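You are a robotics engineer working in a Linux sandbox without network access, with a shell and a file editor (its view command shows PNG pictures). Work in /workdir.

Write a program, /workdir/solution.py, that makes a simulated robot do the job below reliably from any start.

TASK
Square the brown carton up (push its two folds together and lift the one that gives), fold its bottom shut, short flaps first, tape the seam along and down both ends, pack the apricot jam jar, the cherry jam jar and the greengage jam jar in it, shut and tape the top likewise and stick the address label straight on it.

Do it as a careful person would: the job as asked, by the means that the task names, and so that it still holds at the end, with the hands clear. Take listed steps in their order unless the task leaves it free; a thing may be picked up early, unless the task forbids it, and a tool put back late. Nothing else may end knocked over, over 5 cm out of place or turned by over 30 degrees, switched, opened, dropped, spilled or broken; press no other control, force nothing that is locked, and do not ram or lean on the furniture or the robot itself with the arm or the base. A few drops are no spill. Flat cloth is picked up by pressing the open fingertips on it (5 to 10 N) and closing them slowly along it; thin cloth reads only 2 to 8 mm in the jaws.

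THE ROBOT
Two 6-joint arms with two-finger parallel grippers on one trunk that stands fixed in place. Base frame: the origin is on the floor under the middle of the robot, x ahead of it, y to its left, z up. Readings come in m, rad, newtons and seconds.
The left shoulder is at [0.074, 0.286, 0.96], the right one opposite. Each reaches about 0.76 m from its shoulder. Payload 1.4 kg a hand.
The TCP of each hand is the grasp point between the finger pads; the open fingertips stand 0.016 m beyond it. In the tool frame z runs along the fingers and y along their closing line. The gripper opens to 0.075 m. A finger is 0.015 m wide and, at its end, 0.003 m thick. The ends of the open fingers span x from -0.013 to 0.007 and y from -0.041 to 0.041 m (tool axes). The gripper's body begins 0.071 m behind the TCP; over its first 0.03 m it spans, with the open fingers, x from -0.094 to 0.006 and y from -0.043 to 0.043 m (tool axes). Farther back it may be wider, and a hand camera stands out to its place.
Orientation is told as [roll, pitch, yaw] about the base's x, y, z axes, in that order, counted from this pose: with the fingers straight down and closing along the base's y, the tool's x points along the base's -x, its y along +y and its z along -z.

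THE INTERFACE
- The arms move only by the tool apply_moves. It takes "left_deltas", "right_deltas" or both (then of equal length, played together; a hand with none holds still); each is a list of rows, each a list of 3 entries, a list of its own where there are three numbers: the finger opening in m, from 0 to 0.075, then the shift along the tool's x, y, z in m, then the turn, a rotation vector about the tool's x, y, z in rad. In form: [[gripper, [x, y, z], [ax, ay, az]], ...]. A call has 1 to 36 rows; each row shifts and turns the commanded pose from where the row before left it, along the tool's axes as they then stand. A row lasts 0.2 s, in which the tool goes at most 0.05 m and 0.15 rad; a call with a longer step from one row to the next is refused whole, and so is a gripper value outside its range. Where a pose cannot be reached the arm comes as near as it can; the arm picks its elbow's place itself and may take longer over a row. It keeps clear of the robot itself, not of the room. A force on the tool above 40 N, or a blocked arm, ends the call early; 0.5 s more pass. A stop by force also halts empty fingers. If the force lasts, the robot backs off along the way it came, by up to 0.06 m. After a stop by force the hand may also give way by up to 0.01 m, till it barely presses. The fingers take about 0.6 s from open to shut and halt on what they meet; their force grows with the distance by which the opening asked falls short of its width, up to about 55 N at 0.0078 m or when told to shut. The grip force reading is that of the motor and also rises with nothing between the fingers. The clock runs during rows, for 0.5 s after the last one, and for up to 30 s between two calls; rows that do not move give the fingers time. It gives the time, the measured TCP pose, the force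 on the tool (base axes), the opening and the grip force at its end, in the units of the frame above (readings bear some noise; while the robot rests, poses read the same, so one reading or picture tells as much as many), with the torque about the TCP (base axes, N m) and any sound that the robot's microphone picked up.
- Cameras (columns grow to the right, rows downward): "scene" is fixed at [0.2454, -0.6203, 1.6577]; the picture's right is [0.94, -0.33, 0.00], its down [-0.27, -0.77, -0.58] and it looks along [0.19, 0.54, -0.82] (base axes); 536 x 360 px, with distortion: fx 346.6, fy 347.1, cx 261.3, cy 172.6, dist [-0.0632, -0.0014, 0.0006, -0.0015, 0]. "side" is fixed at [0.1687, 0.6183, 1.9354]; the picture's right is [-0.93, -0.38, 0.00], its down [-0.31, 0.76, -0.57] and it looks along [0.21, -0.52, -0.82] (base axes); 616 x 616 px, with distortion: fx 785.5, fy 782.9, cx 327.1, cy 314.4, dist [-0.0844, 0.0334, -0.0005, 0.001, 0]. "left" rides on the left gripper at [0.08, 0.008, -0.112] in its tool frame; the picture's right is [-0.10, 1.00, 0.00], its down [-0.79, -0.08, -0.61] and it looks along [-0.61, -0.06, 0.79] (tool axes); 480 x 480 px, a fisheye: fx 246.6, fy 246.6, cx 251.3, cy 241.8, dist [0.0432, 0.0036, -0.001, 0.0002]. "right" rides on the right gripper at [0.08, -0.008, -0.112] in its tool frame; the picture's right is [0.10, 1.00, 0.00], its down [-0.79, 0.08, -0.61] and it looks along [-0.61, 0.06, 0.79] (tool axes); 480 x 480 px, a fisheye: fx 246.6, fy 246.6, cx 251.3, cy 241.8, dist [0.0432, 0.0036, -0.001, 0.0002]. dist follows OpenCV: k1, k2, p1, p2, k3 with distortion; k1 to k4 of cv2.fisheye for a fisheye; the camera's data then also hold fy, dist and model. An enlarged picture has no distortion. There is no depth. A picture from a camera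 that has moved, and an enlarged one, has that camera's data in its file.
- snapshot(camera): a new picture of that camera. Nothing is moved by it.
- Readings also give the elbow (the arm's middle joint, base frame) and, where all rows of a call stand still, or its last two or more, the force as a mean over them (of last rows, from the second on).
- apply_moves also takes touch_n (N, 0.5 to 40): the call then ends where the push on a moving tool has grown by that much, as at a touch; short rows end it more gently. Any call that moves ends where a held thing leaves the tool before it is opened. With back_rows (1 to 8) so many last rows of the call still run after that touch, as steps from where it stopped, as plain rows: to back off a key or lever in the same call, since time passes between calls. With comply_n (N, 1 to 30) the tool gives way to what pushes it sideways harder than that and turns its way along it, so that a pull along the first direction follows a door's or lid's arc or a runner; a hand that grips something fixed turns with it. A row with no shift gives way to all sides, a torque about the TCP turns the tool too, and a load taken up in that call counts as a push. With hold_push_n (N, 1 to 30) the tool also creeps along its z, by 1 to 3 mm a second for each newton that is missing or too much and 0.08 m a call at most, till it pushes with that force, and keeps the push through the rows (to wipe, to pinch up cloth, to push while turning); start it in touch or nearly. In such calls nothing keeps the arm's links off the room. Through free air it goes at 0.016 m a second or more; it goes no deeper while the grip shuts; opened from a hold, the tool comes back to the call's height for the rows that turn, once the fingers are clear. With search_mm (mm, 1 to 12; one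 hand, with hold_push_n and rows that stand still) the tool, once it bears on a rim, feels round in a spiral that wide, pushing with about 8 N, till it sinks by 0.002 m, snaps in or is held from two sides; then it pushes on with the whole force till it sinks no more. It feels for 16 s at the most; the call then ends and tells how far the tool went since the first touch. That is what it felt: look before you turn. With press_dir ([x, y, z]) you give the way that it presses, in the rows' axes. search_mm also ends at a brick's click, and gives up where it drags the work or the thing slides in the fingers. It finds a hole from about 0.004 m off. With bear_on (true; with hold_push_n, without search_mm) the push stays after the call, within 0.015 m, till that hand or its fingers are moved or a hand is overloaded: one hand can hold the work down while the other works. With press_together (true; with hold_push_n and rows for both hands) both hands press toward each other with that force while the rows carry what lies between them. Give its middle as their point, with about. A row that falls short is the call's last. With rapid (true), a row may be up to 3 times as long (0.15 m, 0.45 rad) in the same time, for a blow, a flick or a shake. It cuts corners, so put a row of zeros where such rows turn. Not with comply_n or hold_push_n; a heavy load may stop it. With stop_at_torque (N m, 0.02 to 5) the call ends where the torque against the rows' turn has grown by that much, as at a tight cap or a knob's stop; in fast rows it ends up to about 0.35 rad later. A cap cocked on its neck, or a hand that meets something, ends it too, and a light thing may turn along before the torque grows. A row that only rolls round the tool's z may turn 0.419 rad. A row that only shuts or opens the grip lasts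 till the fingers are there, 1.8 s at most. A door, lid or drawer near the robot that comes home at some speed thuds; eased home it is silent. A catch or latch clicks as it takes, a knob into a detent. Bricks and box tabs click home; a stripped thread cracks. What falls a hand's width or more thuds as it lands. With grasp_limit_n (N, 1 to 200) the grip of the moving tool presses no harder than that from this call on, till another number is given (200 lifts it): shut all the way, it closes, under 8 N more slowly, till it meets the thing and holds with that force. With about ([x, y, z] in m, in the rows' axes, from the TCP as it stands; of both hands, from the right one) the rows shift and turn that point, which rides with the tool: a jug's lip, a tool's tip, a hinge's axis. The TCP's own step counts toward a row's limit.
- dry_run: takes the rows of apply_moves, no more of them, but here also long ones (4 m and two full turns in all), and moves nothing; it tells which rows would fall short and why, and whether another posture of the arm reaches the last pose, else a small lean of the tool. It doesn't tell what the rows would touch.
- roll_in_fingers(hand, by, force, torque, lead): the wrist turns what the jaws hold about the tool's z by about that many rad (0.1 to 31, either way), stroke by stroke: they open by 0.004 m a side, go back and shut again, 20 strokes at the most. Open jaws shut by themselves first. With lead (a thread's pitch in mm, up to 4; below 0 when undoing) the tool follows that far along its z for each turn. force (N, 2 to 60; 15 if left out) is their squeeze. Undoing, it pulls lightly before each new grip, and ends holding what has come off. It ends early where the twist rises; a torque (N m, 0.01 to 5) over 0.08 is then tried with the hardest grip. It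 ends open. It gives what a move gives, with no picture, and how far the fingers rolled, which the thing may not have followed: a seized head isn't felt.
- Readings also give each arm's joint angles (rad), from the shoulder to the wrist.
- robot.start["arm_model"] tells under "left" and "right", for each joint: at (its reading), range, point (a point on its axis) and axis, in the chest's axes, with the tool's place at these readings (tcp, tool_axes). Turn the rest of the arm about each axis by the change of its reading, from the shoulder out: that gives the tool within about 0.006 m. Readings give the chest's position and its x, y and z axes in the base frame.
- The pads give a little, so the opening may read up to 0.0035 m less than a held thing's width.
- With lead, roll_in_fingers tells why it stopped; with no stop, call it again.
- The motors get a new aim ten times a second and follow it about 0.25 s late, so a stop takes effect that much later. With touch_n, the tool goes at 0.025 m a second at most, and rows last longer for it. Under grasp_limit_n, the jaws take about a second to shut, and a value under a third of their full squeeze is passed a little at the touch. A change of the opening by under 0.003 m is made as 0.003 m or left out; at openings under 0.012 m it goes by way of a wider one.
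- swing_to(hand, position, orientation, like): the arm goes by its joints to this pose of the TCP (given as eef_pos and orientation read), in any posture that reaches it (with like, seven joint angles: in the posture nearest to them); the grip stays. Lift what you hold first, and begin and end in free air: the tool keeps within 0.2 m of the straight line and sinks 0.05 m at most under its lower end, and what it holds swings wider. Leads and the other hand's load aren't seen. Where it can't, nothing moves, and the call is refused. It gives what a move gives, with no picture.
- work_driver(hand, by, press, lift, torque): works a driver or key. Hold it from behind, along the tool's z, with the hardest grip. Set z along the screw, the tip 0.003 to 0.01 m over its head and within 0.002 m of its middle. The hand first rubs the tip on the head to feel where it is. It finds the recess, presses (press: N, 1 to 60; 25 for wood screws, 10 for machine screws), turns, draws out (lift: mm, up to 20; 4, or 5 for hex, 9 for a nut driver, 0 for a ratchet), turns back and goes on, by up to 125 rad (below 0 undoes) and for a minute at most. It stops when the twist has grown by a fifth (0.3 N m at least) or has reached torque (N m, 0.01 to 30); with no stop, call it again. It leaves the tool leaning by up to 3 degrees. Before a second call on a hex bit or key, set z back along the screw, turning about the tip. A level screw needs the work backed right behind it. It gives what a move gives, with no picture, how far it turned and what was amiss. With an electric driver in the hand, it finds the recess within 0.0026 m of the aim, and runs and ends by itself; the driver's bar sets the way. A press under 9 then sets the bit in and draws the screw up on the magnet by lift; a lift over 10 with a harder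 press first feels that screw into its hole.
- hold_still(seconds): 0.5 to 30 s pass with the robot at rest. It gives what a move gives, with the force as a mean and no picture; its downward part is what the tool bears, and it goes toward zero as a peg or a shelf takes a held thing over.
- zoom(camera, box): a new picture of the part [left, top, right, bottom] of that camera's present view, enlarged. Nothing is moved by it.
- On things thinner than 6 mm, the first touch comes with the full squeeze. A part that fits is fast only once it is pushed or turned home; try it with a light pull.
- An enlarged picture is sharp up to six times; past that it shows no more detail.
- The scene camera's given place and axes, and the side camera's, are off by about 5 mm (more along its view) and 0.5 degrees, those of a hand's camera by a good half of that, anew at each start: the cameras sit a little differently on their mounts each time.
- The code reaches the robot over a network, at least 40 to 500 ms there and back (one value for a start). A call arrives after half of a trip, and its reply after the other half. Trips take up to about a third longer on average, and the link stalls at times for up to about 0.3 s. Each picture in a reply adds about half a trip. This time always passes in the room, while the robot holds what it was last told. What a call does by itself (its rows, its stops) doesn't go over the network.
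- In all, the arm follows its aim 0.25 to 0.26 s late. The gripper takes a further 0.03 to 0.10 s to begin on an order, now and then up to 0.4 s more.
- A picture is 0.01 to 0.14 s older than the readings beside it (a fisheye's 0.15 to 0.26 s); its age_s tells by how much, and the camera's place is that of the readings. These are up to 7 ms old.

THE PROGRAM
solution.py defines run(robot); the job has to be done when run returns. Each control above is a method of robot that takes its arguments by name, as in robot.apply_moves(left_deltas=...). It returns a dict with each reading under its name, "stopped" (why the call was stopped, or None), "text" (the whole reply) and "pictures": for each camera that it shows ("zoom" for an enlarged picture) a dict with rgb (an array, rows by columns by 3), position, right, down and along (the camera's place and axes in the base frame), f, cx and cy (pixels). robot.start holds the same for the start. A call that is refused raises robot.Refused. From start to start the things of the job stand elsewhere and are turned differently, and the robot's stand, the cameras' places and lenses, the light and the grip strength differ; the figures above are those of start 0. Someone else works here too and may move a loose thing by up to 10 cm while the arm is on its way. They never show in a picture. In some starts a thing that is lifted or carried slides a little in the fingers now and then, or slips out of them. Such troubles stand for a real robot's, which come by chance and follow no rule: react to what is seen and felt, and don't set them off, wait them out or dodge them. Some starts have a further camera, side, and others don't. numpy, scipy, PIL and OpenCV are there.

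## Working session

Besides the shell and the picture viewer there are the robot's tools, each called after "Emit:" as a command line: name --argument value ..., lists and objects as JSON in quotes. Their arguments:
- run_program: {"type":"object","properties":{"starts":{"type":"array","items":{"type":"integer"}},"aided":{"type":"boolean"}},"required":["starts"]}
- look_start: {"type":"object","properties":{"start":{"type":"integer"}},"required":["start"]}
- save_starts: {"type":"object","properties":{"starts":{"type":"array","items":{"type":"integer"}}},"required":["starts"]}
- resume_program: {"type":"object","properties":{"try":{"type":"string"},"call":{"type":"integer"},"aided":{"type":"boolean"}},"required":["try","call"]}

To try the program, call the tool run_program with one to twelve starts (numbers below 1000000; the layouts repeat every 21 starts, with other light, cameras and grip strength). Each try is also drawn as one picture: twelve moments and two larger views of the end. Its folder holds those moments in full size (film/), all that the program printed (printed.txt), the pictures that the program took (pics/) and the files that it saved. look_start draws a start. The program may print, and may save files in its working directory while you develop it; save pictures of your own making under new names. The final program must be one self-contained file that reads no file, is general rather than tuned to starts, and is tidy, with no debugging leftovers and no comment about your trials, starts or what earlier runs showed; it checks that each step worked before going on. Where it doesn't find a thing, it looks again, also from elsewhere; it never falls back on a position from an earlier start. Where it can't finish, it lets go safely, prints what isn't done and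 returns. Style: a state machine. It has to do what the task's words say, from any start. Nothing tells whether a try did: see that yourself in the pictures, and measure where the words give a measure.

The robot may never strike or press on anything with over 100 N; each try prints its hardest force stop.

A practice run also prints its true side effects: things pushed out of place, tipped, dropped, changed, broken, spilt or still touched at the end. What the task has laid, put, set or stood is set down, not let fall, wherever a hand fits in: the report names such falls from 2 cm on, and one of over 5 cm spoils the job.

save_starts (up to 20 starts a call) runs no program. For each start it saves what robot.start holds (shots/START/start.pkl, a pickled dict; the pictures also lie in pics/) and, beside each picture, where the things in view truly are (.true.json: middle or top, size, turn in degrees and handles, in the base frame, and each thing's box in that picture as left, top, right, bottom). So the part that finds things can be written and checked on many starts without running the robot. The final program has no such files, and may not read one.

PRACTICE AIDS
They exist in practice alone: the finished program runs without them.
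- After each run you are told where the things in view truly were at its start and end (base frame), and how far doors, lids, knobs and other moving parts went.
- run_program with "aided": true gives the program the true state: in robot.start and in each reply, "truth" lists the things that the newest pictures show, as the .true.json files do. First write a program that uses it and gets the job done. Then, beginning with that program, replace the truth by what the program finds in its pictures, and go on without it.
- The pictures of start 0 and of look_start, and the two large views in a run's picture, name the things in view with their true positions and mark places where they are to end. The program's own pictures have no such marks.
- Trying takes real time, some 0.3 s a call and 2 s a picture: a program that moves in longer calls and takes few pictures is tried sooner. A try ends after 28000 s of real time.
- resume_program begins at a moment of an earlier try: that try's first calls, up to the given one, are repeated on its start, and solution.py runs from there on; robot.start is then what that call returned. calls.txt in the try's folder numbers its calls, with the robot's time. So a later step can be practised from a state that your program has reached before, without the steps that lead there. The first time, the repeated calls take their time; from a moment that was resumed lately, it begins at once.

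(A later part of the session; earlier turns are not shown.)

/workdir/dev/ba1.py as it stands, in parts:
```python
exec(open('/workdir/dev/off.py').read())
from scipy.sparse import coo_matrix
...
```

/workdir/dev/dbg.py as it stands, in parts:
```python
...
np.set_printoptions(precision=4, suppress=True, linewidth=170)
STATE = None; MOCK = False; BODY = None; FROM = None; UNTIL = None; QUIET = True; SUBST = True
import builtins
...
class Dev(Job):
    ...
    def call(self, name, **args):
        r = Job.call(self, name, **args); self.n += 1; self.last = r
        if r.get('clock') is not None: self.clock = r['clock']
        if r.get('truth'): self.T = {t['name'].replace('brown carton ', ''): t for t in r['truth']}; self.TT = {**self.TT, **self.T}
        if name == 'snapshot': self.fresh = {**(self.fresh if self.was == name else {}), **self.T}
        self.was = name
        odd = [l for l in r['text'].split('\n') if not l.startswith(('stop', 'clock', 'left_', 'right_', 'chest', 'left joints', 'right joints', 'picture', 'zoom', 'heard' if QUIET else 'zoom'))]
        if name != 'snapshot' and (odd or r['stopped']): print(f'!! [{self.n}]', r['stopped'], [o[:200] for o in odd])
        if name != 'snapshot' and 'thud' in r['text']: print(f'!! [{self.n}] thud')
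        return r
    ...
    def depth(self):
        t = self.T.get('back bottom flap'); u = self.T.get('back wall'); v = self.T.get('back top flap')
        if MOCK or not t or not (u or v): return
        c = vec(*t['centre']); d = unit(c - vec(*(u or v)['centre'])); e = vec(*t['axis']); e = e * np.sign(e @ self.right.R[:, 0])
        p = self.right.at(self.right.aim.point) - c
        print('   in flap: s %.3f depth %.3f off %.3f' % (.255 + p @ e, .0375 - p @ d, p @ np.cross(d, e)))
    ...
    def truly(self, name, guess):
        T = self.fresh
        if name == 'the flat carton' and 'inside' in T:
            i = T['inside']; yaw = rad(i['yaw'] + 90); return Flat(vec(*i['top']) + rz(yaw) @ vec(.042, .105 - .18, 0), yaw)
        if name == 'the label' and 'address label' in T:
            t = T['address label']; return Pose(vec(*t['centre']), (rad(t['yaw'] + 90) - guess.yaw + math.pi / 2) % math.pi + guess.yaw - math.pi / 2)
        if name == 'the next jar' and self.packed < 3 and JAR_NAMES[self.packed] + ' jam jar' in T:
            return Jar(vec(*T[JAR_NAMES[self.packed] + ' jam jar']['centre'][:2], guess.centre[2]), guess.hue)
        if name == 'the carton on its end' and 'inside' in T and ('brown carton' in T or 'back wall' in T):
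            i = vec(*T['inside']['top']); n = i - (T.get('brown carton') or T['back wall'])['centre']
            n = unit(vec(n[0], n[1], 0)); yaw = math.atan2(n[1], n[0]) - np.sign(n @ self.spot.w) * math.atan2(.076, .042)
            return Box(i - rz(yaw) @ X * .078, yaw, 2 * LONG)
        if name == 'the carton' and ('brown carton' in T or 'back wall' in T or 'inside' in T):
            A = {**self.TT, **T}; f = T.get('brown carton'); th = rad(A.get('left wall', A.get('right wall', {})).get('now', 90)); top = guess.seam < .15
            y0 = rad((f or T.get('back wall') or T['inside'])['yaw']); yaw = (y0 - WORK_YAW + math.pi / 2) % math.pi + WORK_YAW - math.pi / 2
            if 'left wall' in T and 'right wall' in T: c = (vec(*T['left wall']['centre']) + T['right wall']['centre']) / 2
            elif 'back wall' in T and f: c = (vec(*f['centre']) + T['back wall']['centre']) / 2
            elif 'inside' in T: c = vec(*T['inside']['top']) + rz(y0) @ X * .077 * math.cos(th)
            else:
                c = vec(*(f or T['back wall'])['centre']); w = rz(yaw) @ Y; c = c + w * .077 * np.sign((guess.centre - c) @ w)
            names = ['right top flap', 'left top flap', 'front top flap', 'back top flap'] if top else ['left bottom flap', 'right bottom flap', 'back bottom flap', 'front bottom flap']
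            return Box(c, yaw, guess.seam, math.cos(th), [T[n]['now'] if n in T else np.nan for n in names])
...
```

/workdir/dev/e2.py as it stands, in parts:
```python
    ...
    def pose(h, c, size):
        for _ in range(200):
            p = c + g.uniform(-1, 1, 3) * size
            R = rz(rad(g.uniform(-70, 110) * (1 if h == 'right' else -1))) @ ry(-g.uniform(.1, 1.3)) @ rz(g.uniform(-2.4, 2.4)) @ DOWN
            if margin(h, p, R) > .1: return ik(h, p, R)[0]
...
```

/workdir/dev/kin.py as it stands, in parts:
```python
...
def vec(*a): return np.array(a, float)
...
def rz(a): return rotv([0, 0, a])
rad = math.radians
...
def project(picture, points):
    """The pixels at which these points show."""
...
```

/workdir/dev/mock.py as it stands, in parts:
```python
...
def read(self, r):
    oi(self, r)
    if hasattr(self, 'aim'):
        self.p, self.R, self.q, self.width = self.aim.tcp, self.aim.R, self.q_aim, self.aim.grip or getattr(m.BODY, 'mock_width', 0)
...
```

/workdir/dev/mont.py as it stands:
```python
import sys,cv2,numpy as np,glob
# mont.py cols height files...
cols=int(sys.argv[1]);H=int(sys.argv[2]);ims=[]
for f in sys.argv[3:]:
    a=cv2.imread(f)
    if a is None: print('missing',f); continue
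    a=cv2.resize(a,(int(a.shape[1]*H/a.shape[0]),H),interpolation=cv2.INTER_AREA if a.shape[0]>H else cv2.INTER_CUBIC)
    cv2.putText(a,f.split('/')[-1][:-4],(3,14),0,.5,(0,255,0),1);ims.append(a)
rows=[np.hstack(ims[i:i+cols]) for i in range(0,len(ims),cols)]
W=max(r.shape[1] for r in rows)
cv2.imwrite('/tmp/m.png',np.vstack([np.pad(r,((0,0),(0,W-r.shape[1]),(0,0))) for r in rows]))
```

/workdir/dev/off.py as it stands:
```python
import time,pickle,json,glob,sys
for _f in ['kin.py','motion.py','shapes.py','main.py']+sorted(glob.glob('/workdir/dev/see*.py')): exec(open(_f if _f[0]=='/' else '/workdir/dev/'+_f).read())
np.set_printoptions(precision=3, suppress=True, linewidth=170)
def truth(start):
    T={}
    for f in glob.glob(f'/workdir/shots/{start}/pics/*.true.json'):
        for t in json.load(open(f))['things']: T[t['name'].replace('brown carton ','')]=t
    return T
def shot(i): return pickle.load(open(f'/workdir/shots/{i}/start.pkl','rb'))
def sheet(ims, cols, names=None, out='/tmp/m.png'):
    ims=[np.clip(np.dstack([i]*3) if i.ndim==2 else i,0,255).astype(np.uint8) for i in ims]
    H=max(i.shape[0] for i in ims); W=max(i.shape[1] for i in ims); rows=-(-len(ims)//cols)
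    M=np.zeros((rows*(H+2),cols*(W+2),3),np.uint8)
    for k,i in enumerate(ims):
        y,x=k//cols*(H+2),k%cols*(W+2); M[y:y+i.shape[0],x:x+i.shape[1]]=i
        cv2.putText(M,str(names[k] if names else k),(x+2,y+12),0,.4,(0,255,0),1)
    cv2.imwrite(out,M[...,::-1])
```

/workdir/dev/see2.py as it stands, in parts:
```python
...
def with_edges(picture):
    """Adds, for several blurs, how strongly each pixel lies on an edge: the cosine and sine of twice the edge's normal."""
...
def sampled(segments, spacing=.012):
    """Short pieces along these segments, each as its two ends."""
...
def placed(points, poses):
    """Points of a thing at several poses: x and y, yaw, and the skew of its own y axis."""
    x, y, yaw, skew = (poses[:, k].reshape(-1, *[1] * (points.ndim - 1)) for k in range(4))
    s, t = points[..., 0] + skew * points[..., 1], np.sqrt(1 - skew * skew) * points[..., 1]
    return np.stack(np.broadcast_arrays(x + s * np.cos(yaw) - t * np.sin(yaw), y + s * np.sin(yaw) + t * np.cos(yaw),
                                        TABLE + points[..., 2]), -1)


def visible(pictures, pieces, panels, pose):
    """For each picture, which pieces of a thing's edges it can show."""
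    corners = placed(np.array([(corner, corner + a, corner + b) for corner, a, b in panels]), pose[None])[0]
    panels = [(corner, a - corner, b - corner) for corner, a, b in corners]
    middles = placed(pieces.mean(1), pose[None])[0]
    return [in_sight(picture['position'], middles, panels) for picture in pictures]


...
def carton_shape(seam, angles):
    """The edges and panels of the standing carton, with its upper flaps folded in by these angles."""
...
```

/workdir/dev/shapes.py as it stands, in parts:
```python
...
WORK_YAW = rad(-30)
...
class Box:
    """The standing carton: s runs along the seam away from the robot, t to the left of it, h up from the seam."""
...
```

```bash
cd /workdir/runs; for s in 3 19 14; do echo "### $s"; tac 093_start$s/log.txt | awk '{print} /^== fold_short/{exit}' | tac | awk '/^== fold_left/{p=1} p' | sed -E 's/deg \[[^]]*\]//; s/ +/ /g; s/\[ /[/g; s/\. / /g; s/\.\]/]/g; s/; the commanded pose is now the measured one//; s/ bw=[-0-9]+//; s/ [0-9.]+s$//; s/approached as far as the arm can//; s/\(the readings are from after the stop\)//; s/ (bbf|fbf|lbf|rbf|rw)=[-0-9]+//g' | cut -c1-190 | head -24; done; grep -h "^== fold_right" -A9 093_start3/log.txt | head -10 | cut -c1-150;  python3 ../dev/mont.py 3 480 $(ls 093_start3/*fold_right_left*jpg | sed -n '1p;2p;3p') $(ls 093_start3/*fold_left_left*jpg | tail -1) $(ls 093_start19/*fold_right_left*jpg | sed -n 2p) $(ls 093_start14/*fold_right_left*jpg | sed -n 2p)
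```

```text
### 3
== fold_left call 348 t=707.0
 see [350] carton l 0.025 score 0.40 (0.445 -0.017) yaw -32.6 skew -0.07 [106, 98, -1, 2] | err 4 -7 yaw -2.6 skew -0.07 true 99 98 0 0
shut l p [0.418 0.094 0.878] err [0 2 -4] F [-2.2 0.5 -0.2] w 0.0027 m 0.46
 btf=-1 ftf=0 ltf=98 lw=90 rtf=100 None None tilt 90
36 l p [0.404 0.073 0.87 ] err [1 3 -4] F [-1.3 1.4 6.8] w 0.0027 m 0.46
 btf=34 ftf=0 ltf=100 lw=90 rtf=101 None None tilt 90
72 l p [0.395 0.059 0.85 ] err [1 2 -2] F [-1.3 1 5.9] w 0.0027 m 0.11
 btf=70 ftf=-3 ltf=88 lw=90 rtf=88 None None tilt 90
flat r p [0.464 -0.002 0.837] err [-5 -5 -3] F [2.7 -0.8 14.5] w 0.0744 m 0.27
 btf=90 ftf=-1 ltf=90 lw=90 rtf=90 None None tilt 90
== fold_right call 362 t=737.9
 see [364] carton l 0.025 score 0.43 (0.445 -0.014) yaw -30.7 skew 0.00 [90, 90, 90, 0] | err 5 -4 yaw 0.3 skew 0.00 true 90 90 -1 90 BAD
SUBST the carton fold_right err 5 -4 yaw 0.3 skew 0.00 true 90 90 -1 90 BAD
!! [365] stopped in row 20 (left hand): the arm was blocked ['the left wrist leant on something, up to 15 N']
!! [366] stopped in row 8 (left hand): the force on the tool passed its limit at 40 N  ['the left wrist leant on something, up to 12 N']
shut l p [0.34 0.018 0.77 ] err [-17 16 -68] F [-5.8 8.1 11.7] w 0.0 m -0.42
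 btf=90 ftf=-1 ltf=90 lw=90 rtf=90 None None tilt 90
!! [368] stopped in row 1 (left hand): the force on the tool passed its limit at 46 N  []
== fold_right call 369 t=757.9
 see [371] carton l 0.025 score 0.38 (0.458 -0.017) yaw -26.2 skew 0.06 [90, 90, -1, 95] | err 8 1 yaw 1.8 skew 0.06 true 90 90 -1 89
!! [372] None ["left hand out of reach, : row 9 (row 9: the arm would meet the robot's body; short by 0.005 m and 0.087 rad)"]
shut l p [0.348 0.028 0.806] err [-23 39 -29] F [-0.6 1.3 0.5] w 0.0 m -0.49
 btf=88 ftf=-1 ltf=90 lw=90 rtf=90 None None tilt 90
!! [378] None ["left hand out of reach, : row 4 (row 4: the arm would meet the robot's body; short by 0.009 m and 0.052 rad)"]
### 19
== fold_left call 347 t=710.0
 see [349] carton l 0.025 score 0.37 (0.448 -0.020) yaw -35.1 skew -0.05 [89, 101, 0, 0] | err 2 -4 yaw -2.1 skew -0.06 true 85 100 0 1
shut l p [0.424 0.091 0.878] err [-2 2 -4] F [-3.4 1.8 1.7] w 0.0026 m 0.54
 btf=0 ftf=0 ltf=100 lw=89 rtf=84 None None tilt 90
36 l p [0.411 0.075 0.87 ] err [-0 7 -4] F [2.2 -0.2 6.7] w 0.0029 m 0.51
 btf=32 ftf=0 ltf=104 lw=91 rtf=83 None None tilt 90
72 l p [0.402 0.06 0.853] err [-0 5 1] F [-0.4 2.2 7.5] w 0.0029 m 0.13
 btf=68 ftf=-11 ltf=89 lw=91 rtf=88 None None tilt 89
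flat r p [0.471 -0.007 0.84 ] err [-3 -5 -0] F [1.6 0 15.7] w 0.0749 m 0.27
 btf=90 ftf=-1 ltf=90 lw=91 rtf=90 None None tilt 90
== fold_right call 361 t=741.4
 see [363] carton l 0.025 score 0.43 (0.443 -0.018) yaw -31.5 skew 0.01 [90, 90, 90, -1] | err 1 -0 yaw 0.5 skew 0.03 true 90 90 -1 90 BAD
SUBST the carton fold_right err 1 -0 yaw 0.5 skew 0.03 true 90 90 -1 90 BAD
!! [364] stopped in row 20 (left hand): the force on the tool passed its limit at 52 N  []
!! [365] stopped in row 5 (left hand): the force on the tool passed its limit at 55 N  []
!! [366] stopped in row 4 (left hand): the force on the tool passed its limit at 41 N  []
shut l p [0.321 0.045 0.82 ] err [0 0 0] F [-1.8 -1.3 0.9] w 0.0 m -0.06
 btf=90 ftf=-1 ltf=90 lw=91 rtf=90 None None tilt 90
== fold_right call 368 t=760.7
 see [370] carton l 0.025 score 0.32 (0.447 -0.015) yaw -30.0 skew 0.05 [90, 90, -1, 95] | err 5 3 yaw 2.0 skew 0.07 true 90 90 -1 88
!! [371] stopped in row 20 (left hand): the force on the tool passed its limit at 53 N  []
!! [372] stopped in row 4 (left hand): the force on the tool passed its limit at 53 N  []
!! [373] stopped in row 4 (left hand): the force on the tool passed its limit at 62 N  []
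shut l p [0.315 0.044 0.814] err [0 0 0] F [-8.5 6 24.6] w 0.0 m -0.06
### 14
== fold_left call 412 t=688.2
 see [414] carton l 0.025 score 0.32 (0.449 -0.009) yaw -38.3 skew -0.09 [97, 96, -3, -2] | err 0 -6 yaw -2.3 skew -0.14 true 96 97 -0 -0
shut l p [0.432 0.107 0.883] err [0 2 1] F [-3.9 2.1 0.5] w 0.0026 m 0.61
 btf=-3 ftf=-0 ltf=98 lw=88 rtf=96 [0.451, -0.003, 0.748] 143.0 tilt 90
36 l p [0.415 0.088 0.873] err [1 5 -0] F [-1.8 3.2 7.7] w 0.0027 m 0.49
 btf=35 ftf=-0 ltf=94 lw=88 rtf=88 [0.452, 0.0, 0.748] 143.0 tilt 90
72 l p [0.404 0.073 0.853] err [0 2 1] F [-4.4 4 10.9] w 0.0027 m 0.12
 btf=69 ftf=-18 ltf=87 lw=88 rtf=89 [0.453, -0.001, 0.748] 143.0 tilt 90
flat r p [0.471 0.007 0.839] err [-4 -1 -1] F [1.4 -1.5 14.1] w 0.0748 m 0.22
 btf=90 ftf=-6 ltf=90 lw=88 rtf=90 [0.452, -0.006, 0.748] 145.0 tilt 90
== fold_right call 426 t=715.5
 see [428] carton l 0.025 score 0.38 (0.448 -0.012) yaw -34.6 skew -0.04 [90, 90, 90, -4] | err -1 -8 yaw 0.4 skew -0.08 true 90 90 -6 90 BAD
SUBST the carton fold_right err -1 -8 yaw 0.4 skew -0.08 true 90 90 -6 90 BAD
!! [429] stopped in row 20 (left hand): the force on the tool passed its limit at 52 N  []
!! [430] stopped in row 6 (left hand): the arm was blocked (hand on something outside) ['the left wrist leant on something, up to 45 N', 'hardest press of base, trunk or arm so far: 45 N']
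!! [431] stopped in row 4 (left hand): the arm was blocked (hand on something outside) ['the left wrist leant on something, up to 47 N', 'hardest press of base, trunk or arm so far: 47 N']
shut l p [0.338 0.063 0.827] err [0 0 0] F [-1.6 0 -1.1] w 0.0 m -0.05
 btf=90 ftf=-6 ltf=90 lw=88 rtf=90 [0.452, -0.006, 0.748] 145.0 tilt 90
!! [432] None ['the left wrist leant on something, up to 8 N', 'hardest press of base, trunk or arm so far: 47 N']
!! [433] None ['the left wrist leant on something, up to 8 N', 'hardest press of base, trunk or arm so far: 47 N']
== fold_right call 433 t=732.9
!! [434] None ['hardest press of base, trunk or arm so far: 47 N']
 see [435] carton l 0.025 score 0.35 (0.451 -0.007) yaw -33.8 skew -0.03 [90, 90, -6, 106] | err 2 -3 yaw 1.2 skew -0.07 true 90 90 -6 88
!! [436] stopped in row 20 (left hand): the arm was blocked (hand on something outside) ['the left wrist leant on something, up to 13 N', 'hardest press of base, trunk or arm so far: 47 N']
== fold_right call 137 t=282.3
  see [139] carton l 0.025 score 0.33 (0.430 -0.021) yaw -31.3 skew -0.09 [90, 90, 90, 2] | err 5 -14 yaw -5.3 skew -0.14 true 90 90 90 -1 0.2s
shut l p [ 0.335 -0.046  0.952] err [ 4.  4. -4.] deg [0.9 0.1 0.6] F [-3.8  2.2  0.9] w 0.0027 m 0.42
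    bbf=90 btf=0 bw=91 fbf=0 ftf=0 lbf=90 lw=89 rbf=90 rtf=1 rw=89 [0.425, -0.008, 0.906] -29.0 tilt 90
36 l p [ 0.346 -0.024  0.943] err [ 3.  5. -5.] deg [ 1.2 -0.4  1. ] F [-2.7  2.1  7.7] w 0.0027 m 0.42
    bbf=90 btf=2 bw=90 fbf=34 lbf=90 ltf=-1 lw=90 rbf=90 rtf=1 rw=90 [0.427, -0.007, 0.906] -29.0 tilt 90
72 l p [ 0.355 -0.011  0.922] err [ 3.  4. -4.] deg [0.2 0.2 1.3] F [ 0.7 -1.7  5.8] w 0.0024 m 0.11
    bbf=90 btf=2 bw=90 fbf=71 ftf=-1 lbf=90 ltf=-1 lw=90 rbf=90 rw=90 [0.428, -0.007, 0.906] -29.0 tilt 90
   let go bbf=51 btf=1 bw=90 fbf=39 ftf=1 lbf=87 ltf=-1 lw=90 rbf=87 rw=90 [0.426, -0.019, 0.906] -31.0 tilt 90
== fetch_gun call 150 t=311.5
```

View /tmp/m.png

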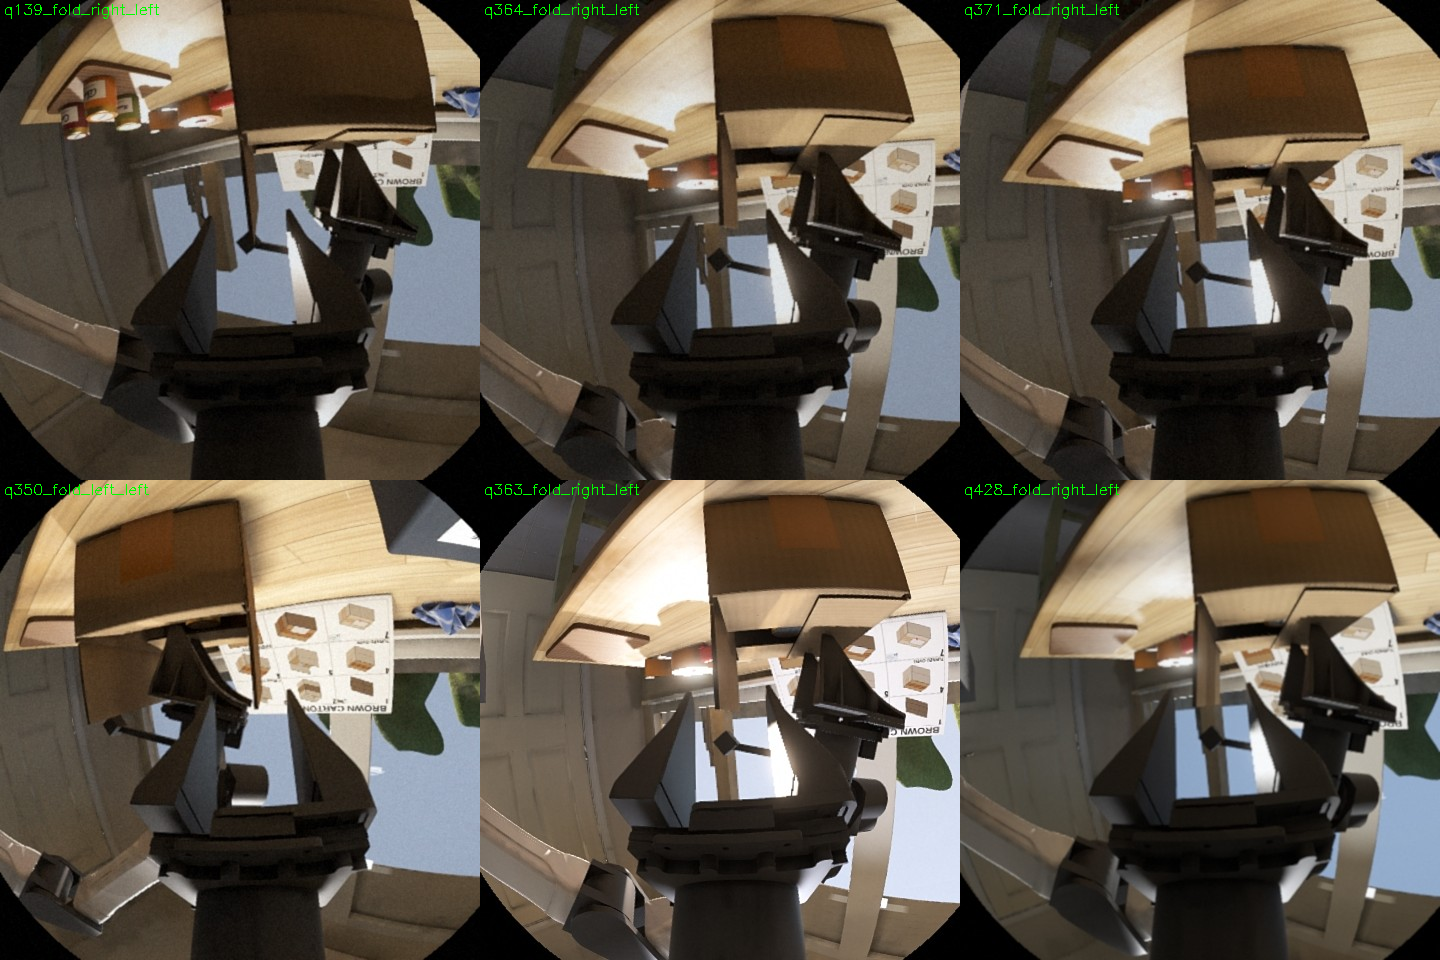

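```bash
cd /workdir/runs; for s in 1 3 5 8 13 14 17 19; do awk -v s=$s '/^== /{st=$2} /^  see .*carton (l|r|s)/ && st!="pry" && st!="" {print s, st, $0}' 093_start$s/log.txt | sed -E 's/ +/ /g; s/ see//; s/ carton//; s/\([-0-9. ]+\) yaw [-0-9.]+ skew [-0-9.]+//; s/ [0-9.]+s$//; s/score //; s/, /,/g' | awk '{k=$2; if(k=="stand"||k=="crease"||k=="fold_left"||k=="fold_right"||k=="fold_short") print}' | grep -v ' 0.12 ' | head -14; done
```

```text
1 stand [55] lrss 0.025 0.31  [0,1,1,-1] | err 7 1 yaw -0.8 skew -0.04 true 1 -0 1 -1
1 crease [72] r 0.025 0.33  [-1,1,11,-4] | err 11 4 yaw -2.4 skew -0.02 true 24 -0 1 -1 BAD
1 crease [88] r 0.025 0.33  [0,1,-2,-4] | err -7 14 yaw -1.5 skew -0.28 true 24 24 -1 -1 BAD
1 fold_left [100] l 0.025 0.34  [95,101,0,-1] | err 13 1 yaw -0.5 skew -0.02 true 96 95 -1 -1
1 fold_right [114] l 0.025 0.31  [90,90,90,2] | err -0 -4 yaw -2.2 skew -0.25 true 90 90 90 -1
3 stand [55] lrss 0.025 0.40  [1,3,0,0] | err 3 -1 yaw -1.0 skew -0.04 true 1 0 1 -1
3 crease [72] r 0.025 0.40  [-2,3,-4,-1] | err 18 -9 yaw -1.3 skew 0.18 true 23 0 1 -1 BAD
3 crease [87] r 0.025 0.38  [-2,27,1,-2] | err 5 0 yaw -0.4 skew -0.01 true 23 25 -1 -1 BAD
3 fold_left [99] l 0.025 0.37  [79,80,-4,1] | err 9 -13 yaw -4.8 skew -0.02 true 80 101 -1 -1
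3 fold_left [113] r 0.025 0.45  [48,26,11,0] | err 16 -10 yaw -1.4 skew 0.17 true 55 87 7 -1 BAD
3 fold_left [125] l 0.025 0.33  [95,91,4,2] | err 7 -0 yaw -0.9 skew -0.02 true 99 99 6 -1
3 fold_right [139] l 0.025 0.33  [90,90,90,2] | err 5 -14 yaw -5.3 skew -0.14 true 90 90 90 -1
3 crease [325] r 0.025 0.37  [1,0,-3,0] | err -10 3 yaw -2.0 skew -0.21 true 24 -1 0 0 BAD
3 crease [338] r 0.025 0.41  [-1,28,-1,0] | err 7 1 yaw 2.3 skew 0.03 true 24 25 0 0 BAD
3 fold_left [350] l 0.025 0.40  [106,98,-1,2] | err 4 -7 yaw -2.6 skew -0.07 true 99 98 0 0
3 fold_right [364] l 0.025 0.43  [90,90,90,0] | err 5 -4 yaw 0.3 skew 0.00 true 90 90 -1 90 BAD
3 fold_right [371] l 0.025 0.38  [90,90,-1,95] | err 8 1 yaw 1.8 skew 0.06 true 90 90 -1 89
3 fold_right [380] l 0.025 0.41  [90,90,-1,94] | err -8 -13 yaw -10.9 skew -0.00 true 90 90 -1 88 BAD
5 stand [57] lrss 0.025 0.28  [-2,0,0,5] | err 1 -6 yaw 0.6 skew -0.02 true 0 -0 1 -0
5 crease [74] r 0.025 0.47  [-2,-2,-4,1] | err 8 1 yaw -0.4 skew -0.01 true 24 -0 1 -1 BAD
5 crease [90] r 0.025 0.39  [-4,0,-9,-2] | err -3 7 yaw 1.7 skew -0.17 true 24 24 -1 -1 BAD
5 fold_right [116] l 0.025 0.28  [90,90,90,2] | err -3 -30 yaw -10.2 skew -0.29 true 90 90 90 -1 BAD
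8 stand [53] lrss 0.025 0.21  [-1,-21,-3,0] | err -2 -14 yaw -8.9 skew -0.19 true 0 -0 1 -0 BAD
8 crease [70] r 0.025 0.36  [1,-1,7,0] | err -0 4 yaw -0.5 skew -0.07 true 24 -0 1 -1 BAD
8 crease [86] r 0.025 0.41  [-3,28,4,-2] | err 7 3 yaw -0.6 skew -0.00 true 24 25 -1 -1 BAD
8 fold_left [98] l 0.025 0.35  [100,98,1,-4] | err 4 4 yaw -1.0 skew -0.07 true 98 97 -1 -1
8 fold_right [112] l 0.025 0.35  [90,90,90,1] | err 5 -8 yaw -3.2 skew -0.09 true 90 90 90 -1
13 stand [101] lrss 0.025 0.29  [2,1,1,1] | err 3 4 yaw -0.7 skew -0.02 true 1 -0 1 -0
13 crease [118] r 0.025 0.42  [-2,0,1,0] | err 8 7 yaw 1.0 skew 0.03 true 24 -0 1 -1 BAD
13 crease [133] r 0.025 0.42  [-3,27,-6,-1] | err 10 4 yaw 0.2 skew 0.01 true 24 24 0 -1 BAD
13 fold_left [145] l 0.025 0.24  [91,101,-1,-3] | err 21 -12 yaw -3.1 skew 0.13 true 101 100 0 -1 BAD
13 fold_left [147] lss 0.025 0.28  [91,100,-2,-1] | err 2 5 yaw 0.6 skew -0.01 true 101 100 0 -1
13 fold_right [161] l 0.025 0.28  [90,90,90,1] | err 15 -26 yaw -6.9 skew -0.32 true 90 90 90 -1 BAD
14 stand [124] lrss 0.025 0.42  [-1,-1,0,0] | err 1 -2 yaw -0.3 skew -0.00 true 1 -1 0 -0
14 crease [138] r 0.025 0.44  [-2,-3,-4,-2] | err -9 5 yaw -0.5 skew -0.12 true 24 -1 0 -0 BAD
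14 crease [154] r 0.025 0.48  [-3,0,-7,-2] | err -11 8 yaw 0.3 skew -0.16 true 24 24 -2 -0 BAD
14 crease [158] r 0.025 0.48  [-3,23,-9,-1] | err -6 6 yaw 0.0 skew -0.11 true 24 24 -2 -0 BAD
14 fold_left [170] l 0.025 0.34  [95,85,-2,16] | err 16 -21 yaw -4.4 skew -0.07 true 83 98 -1 -1 BAD
14 fold_right [184] l 0.025 0.33  [90,90,90,-1] | err -6 -22 yaw -9.0 skew -0.18 true 90 90 90 -1 BAD
14 crease [389] r 0.025 0.49  [-1,-1,-6,-2] | err 1 1 yaw -0.9 skew -0.05 true 24 -1 -0 -0 BAD
14 crease [402] r 0.025 0.57  [-3,30,-6,-1] | err 12 -8 yaw -0.1 skew 0.11 true 24 25 -0 -0 BAD
14 fold_left [414] l 0.025 0.32  [97,96,-3,-2] | err 0 -6 yaw -2.3 skew -0.14 true 96 97 -0 -0
14 fold_right [428] l 0.025 0.38  [90,90,90,-4] | err -1 -8 yaw 0.4 skew -0.08 true 90 90 -6 90 BAD
14 fold_right [435] l 0.025 0.35  [90,90,-6,106] | err 2 -3 yaw 1.2 skew -0.07 true 90 90 -6 88
14 fold_right [442] l 0.025 0.33  [90,90,-6,104] | err 1 -3 yaw 1.2 skew -0.06 true 90 89 -6 85
14 fold_right [449] l 0.025 0.32  [90,90,-6,102] | err 2 -4 yaw 1.0 skew -0.06 true 90 89 -6 82
17 stand [55] lrss 0.025 0.30  [-3,0,0,5] | err -10 -5 yaw -0.3 skew -0.02 true -1 -0 1 0
17 crease [72] r 0.025 0.34  [-2,0,-16,3] | err 13 -13 yaw 0.2 skew 0.27 true 24 -0 1 -1 BAD
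17 crease [88] r 0.025 0.36  [21,25,-16,-2] | err -0 4 yaw 0.6 skew -0.02 true 23 24 -1 -1
17 fold_left [100] l 0.025 0.25  [94,91,-4,2] | err 28 -13 yaw -4.2 skew -0.00 true 102 101 -1 -2 BAD
17 fold_left [102] lss 0.025 0.24  [92,95,-3,-2] | err -9 -2 yaw -0.5 skew 0.01 true 102 101 -1 -2
17 fold_right [116] l 0.025 0.29  [90,90,90,-2] | err -1 -19 yaw -4.7 skew -0.22 true 90 90 90 -1
19 stand [76] lrss 0.025 0.37  [0,1,1,0] | err -1 2 yaw -0.9 skew -0.02 true -1 0 1 -0
19 crease [93] r 0.025 0.35  [-2,0,0,-1] | err 4 -1 yaw -3.3 skew 0.05 true 23 0 1 -1 BAD
19 crease [109] r 0.025 0.43  [-4,1,-2,-2] | err 0 4 yaw -0.1 skew -0.02 true 23 25 0 -1 BAD
19 fold_left [121] l 0.025 0.36  [95,71,-2,8] | err 6 -9 yaw -3.2 skew 0.00 true 99 102 0 -1 BAD
19 fold_right [135] l 0.025 0.36  [90,90,90,0] | err 0 -13 yaw -6.2 skew -0.18 true 90 90 90 -1
19 crease [324] r 0.025 0.51  [-1,-1,-1,-2] | err 2 3 yaw -1.0 skew 0.01 true 24 -1 0 1 BAD
19 crease [337] r 0.025 0.46  [0,27,3,0] | err 1 2 yaw -0.3 skew -0.01 true 24 25 0 1 BAD
19 fold_left [349] l 0.025 0.37  [89,101,0,0] | err 2 -4 yaw -2.1 skew -0.06 true 85 100 0 1
19 fold_right [363] l 0.025 0.43  [90,90,90,-1] | err 1 -0 yaw 0.5 skew 0.03 true 90 90 -1 90 BAD
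19 fold_right [370] l 0.025 0.32  [90,90,-1,95] | err 5 3 yaw 2.0 skew 0.07 true 90 90 -1 88
19 fold_right [377] l 0.025 0.37  [90,90,-1,96] | err 4 14 yaw 5.8 skew 0.17 true 89 90 -1 87
19 fold_right [386] l 0.025 0.46  [90,90,-1,99] | err 1 2 yaw 0.9 skew 0.07 true 89 90 -1 85
```

```bash
cd /workdir/dev; cat see2.py see0.py
```

```text
BLURS = (1.2, 2.5, 5., 10.)


def with_edges(picture):
    """Adds, for several blurs, how strongly each pixel lies on an edge: the cosine and sine of twice the edge's normal."""
    image = cv2.GaussianBlur(np.log(picture['rgb'].astype(np.float32) + 25), (0, 0), .8)
    across, down = cv2.Sobel(image, -1, 1, 0, scale=1 / 8), cv2.Sobel(image, -1, 0, 1, scale=1 / 8)
    xx, yy, xy = (across * across).mean(2), (down * down).mean(2), (across * down).mean(2)
    scale = (picture['clear'] / (xx + yy + .025 ** 2)).astype(np.float32)
    field, busy, edges = np.dstack([xx - yy, 2 * xy]) * scale[..., None], (xx + yy) * scale, []
    for blur in BLURS:
        smooth = cv2.GaussianBlur(busy, (0, 0), blur * 1.3)
        ridge = np.dstack([cv2.Sobel(smooth, -1, 0, 2) - cv2.Sobel(smooth, -1, 2, 0), -2 * cv2.Sobel(smooth, -1, 1, 1)]) * blur ** 2 * .6
        layer = cv2.GaussianBlur(field, (0, 0), blur) - cv2.GaussianBlur(field, (0, 0), 3 * blur) + ridge
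        edges.append(np.pad(layer * picture['clear'][..., None] * (1 + blur / 2), ((1, 1), (1, 1), (0, 0))))
    return {**picture, 'edges': edges}


def sampled(segments, spacing=.012):
    """Short pieces along these segments, each as its two ends."""
    pieces = []
    for a, b in np.array(segments, float):
        count = max(2, int(norm(b - a) / spacing + .51))
        share = (np.arange(count)[:, None] + [.3, .7]) / count
        pieces.append(a + share[..., None] * (b - a))
    return np.concatenate(pieces)


def in_sight(eye, points, panels):
    """Which points no panel hides from the eye; a panel is a corner and two sides."""
    rays, sight = eye - points, np.ones(len(points), bool)
    rays /= np.linalg.norm(rays, axis=1, keepdims=True)
    for corner, a, b in panels:
        dual = np.linalg.inv(np.column_stack([a, b, unit(np.cross(a, b))]))
        start, way = (points - corner) @ dual.T, rays @ dual.T
        reach = -start[:, 2] / (way[:, 2] + 1e-9)
        hit = start[:, :2] + way[:, :2] * reach[:, None]
        sight &= ~((reach > 0) & (np.abs(start[:, 2]) > .0012) & (np.abs(hit - .5) < .495).all(1))
    return sight


def support(picture, pieces, blur):
    """How well the picture shows an edge along each piece, looking within about `blur` metres of it."""
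    pixels = project(picture, pieces)
    middle, way = pixels.mean(-2), pixels[..., 1, :] - pixels[..., 0, :]
    distance = norm(pieces.reshape(-1, 3)[::7].mean(0) - picture['position'])
    layer = picture['edges'][int(np.argmin(np.abs(np.log(np.array(BLURS) * distance / (blur * picture['f'])))))]
    rows, columns = (np.clip(middle[..., k] + 1.5, 0, layer.shape[1 - k] - 1).astype(int) for k in (1, 0))
    field, (u, v) = layer[rows, columns], np.moveaxis(way, -1, 0)
    length = u * u + v * v + 1e-9
    return (field[..., 0] * (v * v - u * u) - field[..., 1] * 2 * u * v) / length * np.minimum(1, np.sqrt(length) / 2.5)


def placed(points, poses):
    """Points of a thing at several poses: x and y, yaw, and the skew of its own y axis."""
    x, y, yaw, skew = (poses[:, k].reshape(-1, *[1] * (points.ndim - 1)) for k in range(4))
    s, t = points[..., 0] + skew * points[..., 1], np.sqrt(1 - skew * skew) * points[..., 1]
    return np.stack(np.broadcast_arrays(x + s * np.cos(yaw) - t * np.sin(yaw), y + s * np.sin(yaw) + t * np.cos(yaw),
                                        TABLE + points[..., 2]), -1)


def visible(pictures, pieces, panels, pose):
    """For each picture, which pieces of a thing's edges it can show."""
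    corners = placed(np.array([(corner, corner + a, corner + b) for corner, a, b in panels]), pose[None])[0]
    panels = [(corner, a - corner, b - corner) for corner, a, b in corners]
    middles = placed(pieces.mean(1), pose[None])[0]
    return [in_sight(picture['position'], middles, panels) for picture in pictures]


def fitted(pictures, shape, pose, spread):
    """The pose, within about that spread, at which the shape's edges lie best on those in the pictures, and its score."""
    random, spread = np.random.default_rng(0), np.array(spread, float)
    count = np.prod(1 + spread / [.0065, .0065, .06, .15])
    poses = pose + random.uniform(-1, 1, (300 + int(count * 2), 4)) * spread
    width = min(max(spread[0], .1 * spread[2]), .035)
    while True:
        width *= .55
        pieces = sampled(shape[0], .025 if width > .015 else .012)
        sights = visible(pictures, pieces, shape[1], pose)
        scores = sum(support(picture, placed(pieces[sight], poses), np.clip(width * .5, .0012, .008)).sum(1)
                     for picture, sight in zip(pictures, sights) if sight.any()) + np.zeros(len(poses))
        best = poses[np.argsort(-scores)[:20]]
        pose = best[0]
        if width < .0008:
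            shown = sum((sight & in_picture(picture, placed(pieces.mean(1), pose[None])[0])).sum() for picture, sight in zip(pictures, sights))
            return best[:8].mean(0), float(scores.max() / (shown + 25))
        step = width * vec(.45, .45, 5, 6) * (spread > 0)
        poses = np.concatenate([best, best[np.arange(280) ** 2 * 20 // 280 ** 2] + random.normal(size=(280, 4)) * step])
        poses[:, 3] = np.clip(poses[:, 3], -.6, .6)


def in_picture(picture, points):
    columns, rows = np.moveaxis(project(picture, points), -1, 0)
    clear = np.pad(picture['clear'], 1)
    return clear[np.clip(rows + 1.5, 0, clear.shape[0] - 1).astype(int), np.clip(columns + 1.5, 0, clear.shape[1] - 1).astype(int)] > 0


def flap_shape(seam, side, angle):
    """The edges and the panel of a carton's upper flap."""
    s, t = side
    outward, a = vec(s, t, 0), rad(angle)
    along, up = vec(t * (LONG - .004), s * (WIDE - .005), 0), (Z * math.cos(a) - outward * math.sin(a)) * FLAP
    hinge = vec(s * LONG, t * WIDE, seam - (.006 if s else .002))
    edges = [(hinge - along + up, hinge + along + up), (hinge - along, hinge - along + up), (hinge + along, hinge + along + up)]
    return edges, [(hinge - along, along * 2, up)]


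def carton_shape(seam, angles):
    """The edges and panels of the standing carton, with its upper flaps folded in by these angles."""
    edges, panels = [], []
    for side, angle in zip(SIDES, angles):
        s, t = side
        along, middle, top = vec(t * LONG, s * WIDE, 0), vec(s * LONG, t * WIDE, 0), Z * (seam - (.006 if s else .002))
        panels.append((middle - along, along * 2, top))
        for offset in -.002, .002:
            face, half = middle + vec(s, t, 0) * offset, along * (1 + min(offset, 0) / LONG)
            levels = [NONE, top] + [Z * (seam - top[2] + .074)] * (seam > SEAM_ON_BOTTOM)
            edges += [(face - half + level, face + half + level) for level in levels]
            edges += [(face + half * k, face + half * k + top) for k in (-1, 1) if t]
        flap = flap_shape(seam, side, angle)
        edges, panels = edges + flap[0], panels + flap[1]
    return edges, panels


def flap_angle(pictures, pose, seam, angles, number, play):
    """The angle, within that play, at which a flap best fits the pictures; it keeps its angle unless another fits clearly better."""
    edges, panels = carton_shape(seam, angles)
    own = flap_shape(seam, SIDES[number], angles[number])[0]
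    rest = sampled([edge for edge in edges if not any(np.array_equal(edge, other) for other in own)], .008)
    del panels[2 * number + 1]
    options = np.arange(angles[number] - play, min(angles[number] + play, 108) + 1, 3)
    flaps = [flap_shape(seam, SIDES[number], angle) for angle in options]
    pieces = np.array([sampled(flap[0], .008) for flap in flaps])
    scores = 2.5 * np.exp(-((options - angles[number]) / 14) ** 2)
    for picture, sight in zip(pictures, visible(pictures, pieces.reshape(-1, 2, 3), panels, pose)):
        scores += (support(picture, placed(pieces, pose[None])[0], .002) * sight.reshape(len(options), -1)).sum(1)
    for picture, sight in zip(pictures, visible(pictures, rest, panels, pose)):
        shown = support(picture, placed(rest, pose[None])[0], .002) * sight
        scores += [shown @ visible([picture], rest, flap[1], pose)[0] for flap in flaps]
    best = np.clip(scores.argmax(), 1, len(options) - 2)
    below, peak, above = scores[best - 1:best + 2]
    return float(options[best] + np.clip(1.5 * (above - below) / (abs(2 * peak - below - above) + 1e-9), -3, 3))


def locate_box(pictures, guess, reach, skew=.06, plays=UPRIGHT):
    """The standing carton near the guess, with its flaps' angles within their plays, and how well it fits."""
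    pose, angles = guess.pose, list(guess.angles)
    pose, score = fitted(pictures, carton_shape(guess.seam, angles), pose, (reach, reach, min(reach * 8, .6), skew))
    if any(plays):
        for number in 2, 3, 0, 1:
            if plays[number]:
                angles[number] = flap_angle(pictures, pose, guess.seam, angles, number, plays[number])
        pose, score = fitted(pictures, carton_shape(guess.seam, angles), pose, (.006, .006, .05, min(skew, .06)))
    return score, Box(pose[:2], pose[2], guess.seam, pose[3], angles)


def locate_tipped(pictures, guess, reach):
    """The carton that stands on its far end, with its open top toward the robot, and how well it fits."""
    edges, panels = carton_shape(SEAM_ON_BOTTOM, UPRIGHT)
    turn, shift = np.array([[0, 0, -1.], [0, 1, 0], [-1, 0, 0]]), vec(.086, 0, LONG + .002)
    shape = np.array(edges) @ turn + shift, [(corner @ turn + shift, a @ turn, b @ turn) for corner, a, b in panels]
    pose, score = fitted(pictures, shape, vec(*guess.centre[:2], guess.yaw, 0), (reach, reach, min(reach * 8, .6), 0))
    return score, Box(pose[:2], pose[2], 2 * LONG)


def locate_flat(pictures, guess, reach):
    """The flat carton near the guess, and how well it fits."""
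    corners = [vec(-.124, -.18, 0), vec(.124, -.18, 0), vec(.124, .18, 0), vec(-.124, .18, 0)]
    edges = [(corners[k - 1] + Z * z, corners[k] + Z * z) for k in range(4) for z in (.001, .01)]
    edges += [(vec(x * .05, .03, .011), vec(x * .122, .03, .011)) for x in (-1, 1)] * 3
    panels = [(corners[0] + Z * .01, X * .248, Y * .36)]
    pose, score = fitted(pictures, (edges, panels), vec(*guess.centre[:2], guess.yaw, 0), (reach, reach, min(reach * 4, .5), 0))
    return score, Flat(pose[:2], pose[2])


def unblocked(picture, hands):
    """Marks the picture's pixels that neither the lens's rim nor these hands cover; a hand is a pose and an opening."""
    clear = np.ones(picture['rgb'].shape[:2], np.uint8)
    if picture.get('model') == 'fisheye':
        rows, columns = np.indices(clear.shape)
        clear[np.hypot(columns - picture['cx'], rows - picture['cy']) > picture['f'] * 1.1] = 0
    for p, R, opening in hands:
        g = opening / 2
        parts = [[(x, y, z) for x in (-.094, .008) for y in (-.05, .05) for z in (-.068, -.1)],
                 [(x, y, z) for x in (-.08, -.008) for y in (-.035, .035) for z in (-.1, -.2)]]
        for side in -1, 1:
            slices = [[(x, side * y, z) for x in (low, .007) for y in (g - .001, g + thick)]
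                      for z, low, thick in ((.017, -.013, .004), (-.045, -.047, .022), (-.07, -.094, .042))]
            parts += [slices[0] + slices[1], slices[1] + slices[2]]
        for part in parts:
            corners = p + np.array(part) @ R.T
            share = np.linspace(0, 1, 5)[:, None, None, None]
            points = (corners[:, None] * share + corners * (1 - share)).reshape(-1, 3)
            points = points[(points - picture['position']) @ picture['axes'][:, 2] > .005]
            if len(points) > 2:
                outline = cv2.convexHull(np.clip(project(picture, points), -9999, 9999).astype(np.int32))
                cv2.fillConvexPoly(clear, outline, 0)
    return {**picture, 'clear': cv2.erode(clear, np.ones((9, 9), np.uint8))}


class View:
    """A picture laid out on a plane: columns run along `right`, rows along `down`, `step` metres apart."""
    def __init__(self, picture, centre, size, step, right=-Y, down=-X):
        self.centre, self.step, self.right, self.down = centre, step, right, down
        self.shape = round(size[1] / step), round(size[0] / step)
        rows, columns = np.indices(self.shape)
        pixels = project(picture, self.place(columns, rows)).astype(np.float32)
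        self.rgb = cv2.remap(picture['rgb'], pixels, None, cv2.INTER_LINEAR, borderMode=cv2.BORDER_REPLICATE).astype(np.float32)
        self.seen = cv2.remap(picture['clear'], pixels, None, cv2.INTER_NEAREST) > 0

    def place(self, column, row):
        across, along = np.asarray(column) - (self.shape[1] - 1) / 2, np.asarray(row) - (self.shape[0] - 1) / 2
        return self.centre + self.step * (across[..., None] * self.right + along[..., None] * self.down)


def best_fit(layers, yaws, reach):
    """Slides and turns a pattern over level views of one size. A layer is a view, its evidence and the weights
    as a function of the thing's own x and y. Gives the best score and its pose."""
    view = layers[0][0]
    offsets = np.arange(-round(reach / view.step), round(reach / view.step) + 1) * view.step
    grid = offsets[None, :, None] * view.right + offsets[:, None, None] * view.down
    best = None
    for yaw in yaws:
        x, y = grid @ rz(yaw)[:, 0], grid @ rz(yaw)[:, 1]
        score = sum(cv2.filter2D(((evidence - .5) * layer.seen).astype(np.float32), -1, weights(x, y).astype(np.float32),
                                 borderType=cv2.BORDER_CONSTANT) for layer, evidence, weights in layers)
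        row, column = np.unravel_index(score.argmax(), score.shape)
        if best is None or score[row, column] > best[0]:
            best = float(score[row, column]), Pose(view.place(column, row), yaw)
    return best


def contrast(distance, band):
    """Weights that take the mean inside an outline less the mean in a band round it, given the distance from it."""
    inside, around = np.clip(.5 - distance / .002, 0, 1), np.clip(.5 - np.abs(distance - band / 2) / .002 + band / .004, 0, 1)
    return inside / inside.sum() - around / around.sum()


def rectangle(x, y, half_x, half_y):
    return np.maximum(np.abs(x) - half_x, np.abs(y) - half_y)


def redness(rgb):
    r, g, b = np.moveaxis(rgb, -1, 0)
    return np.clip(((r - g) - 1.5 * np.abs(g - b)) / (r + 30) * 8, 0, 1)


def locate_gun(pictures, guess, reach):
    """The tape gun on its side, by its red hub and handle: the place to grip it, and the way toward its head."""
    layers, size, step = [], .3 + 1.7 * reach, .001 + reach / 60
    for picture in pictures:
        hub, handle = (View(picture, vec(*guess.centre[:2], TABLE + z), (size, size), step) for z in (.054, .029))
        layers += [(hub, redness(hub.rgb), lambda x, y: contrast(np.hypot(x - .0905, y - .0257) - .037, .012) / 2 / len(pictures)),
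                   (handle, redness(handle.rgb), lambda x, y: contrast(rectangle(x + .038, y, .062, .016), .016) / 2 / len(pictures))]
    return best_fit(layers, guess.yaw + np.radians(np.arange(-36, 37, step * 1500)), .145)
```

```bash
cd /workdir/dev; sed -i "s/\['right top flap', 'left top flap', 'front top flap', 'back top flap'\]/['right top flap', 'left top flap', 'back top flap', 'front top flap']/; s/SUBST = True/SUBST = False/" dbg.py
cat > ev.py <<'E'
exec(open('/workdir/dev/off.py').read())
def load(f):
    p,tr,h,TT=pickle.load(open(f,'rb')); T={t['name'].replace('brown carton ',''):t for t in tr or []}
    return with_edges(p),T,TT
def true_box(T,TT,seam):
    A={**TT,**T}; f=T.get('brown carton'); th=rad(A.get('left wall',A.get('right wall',{})).get('now',90)); top=seam<.15
    y0=rad((f or T.get('back wall') or T['inside'])['yaw']); yaw=(y0-WORK_YAW+math.pi/2)%math.pi+WORK_YAW-math.pi/2
    if 'left wall' in T and 'right wall' in T: c=(vec(*T['left wall']['centre'])+T['right wall']['centre'])/2
    elif 'back wall' in T and f: c=(vec(*f['centre'])+T['back wall']['centre'])/2
    elif 'inside' in T: c=vec(*T['inside']['top'])+rz(y0)@X*.077*math.cos(th)
    else:
        c=vec(*(f or T['back wall'])['centre']); w=rz(yaw)@Y; c=c+w*.077*np.sign((vec(.45,.01,0)-c)@w)
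    names=['right top flap','left top flap','back top flap','front top flap'] if top else ['left bottom flap','right bottom flap','back bottom flap','front bottom flap']
    return Box(c,yaw,seam,math.cos(th),[A[n]['now'] for n in names])
def draw(p,shape,pose,col=(0,255,0),im=None):
    im=p['rgb'].copy() if im is None else im; pieces=sampled(shape[0]); s=visible([p],pieces,shape[1],pose)[0]
    for a,b in project(p,placed(pieces[s],pose[None])[0]): cv2.line(im,tuple(np.int32(a*8)),tuple(np.int32(b*8)),col,1,cv2.LINE_AA,3)
    return im
E
cat > /tmp/t2.py <<'E'
exec(open('/workdir/dev/ev.py').read())
ims=[];names=[]
for s,n,st,cam,seam in ((1,72,'crease','right',.174),(1,88,'crease','right',.174),(3,325,'crease','right',.1),(5,116,'fold_right','left',.174),(17,100,'fold_left','left',.174),(19,121,'fold_left','left',.174)):
    p,T,TT=load(f'/workdir/runs/093_start{s}/q{n:03d}_{st}_{cam}.pkl'); b=true_box(T,TT,seam)
    ims.append(draw(p,carton_shape(seam,b.angles),b.pose)); names.append(f'{s} {n} {st}')
sheet(ims,3,names)
E
OMP_NUM_THREADS=1 timeout 100 python3 /tmp/t2.py
```

```text
(no output)
```

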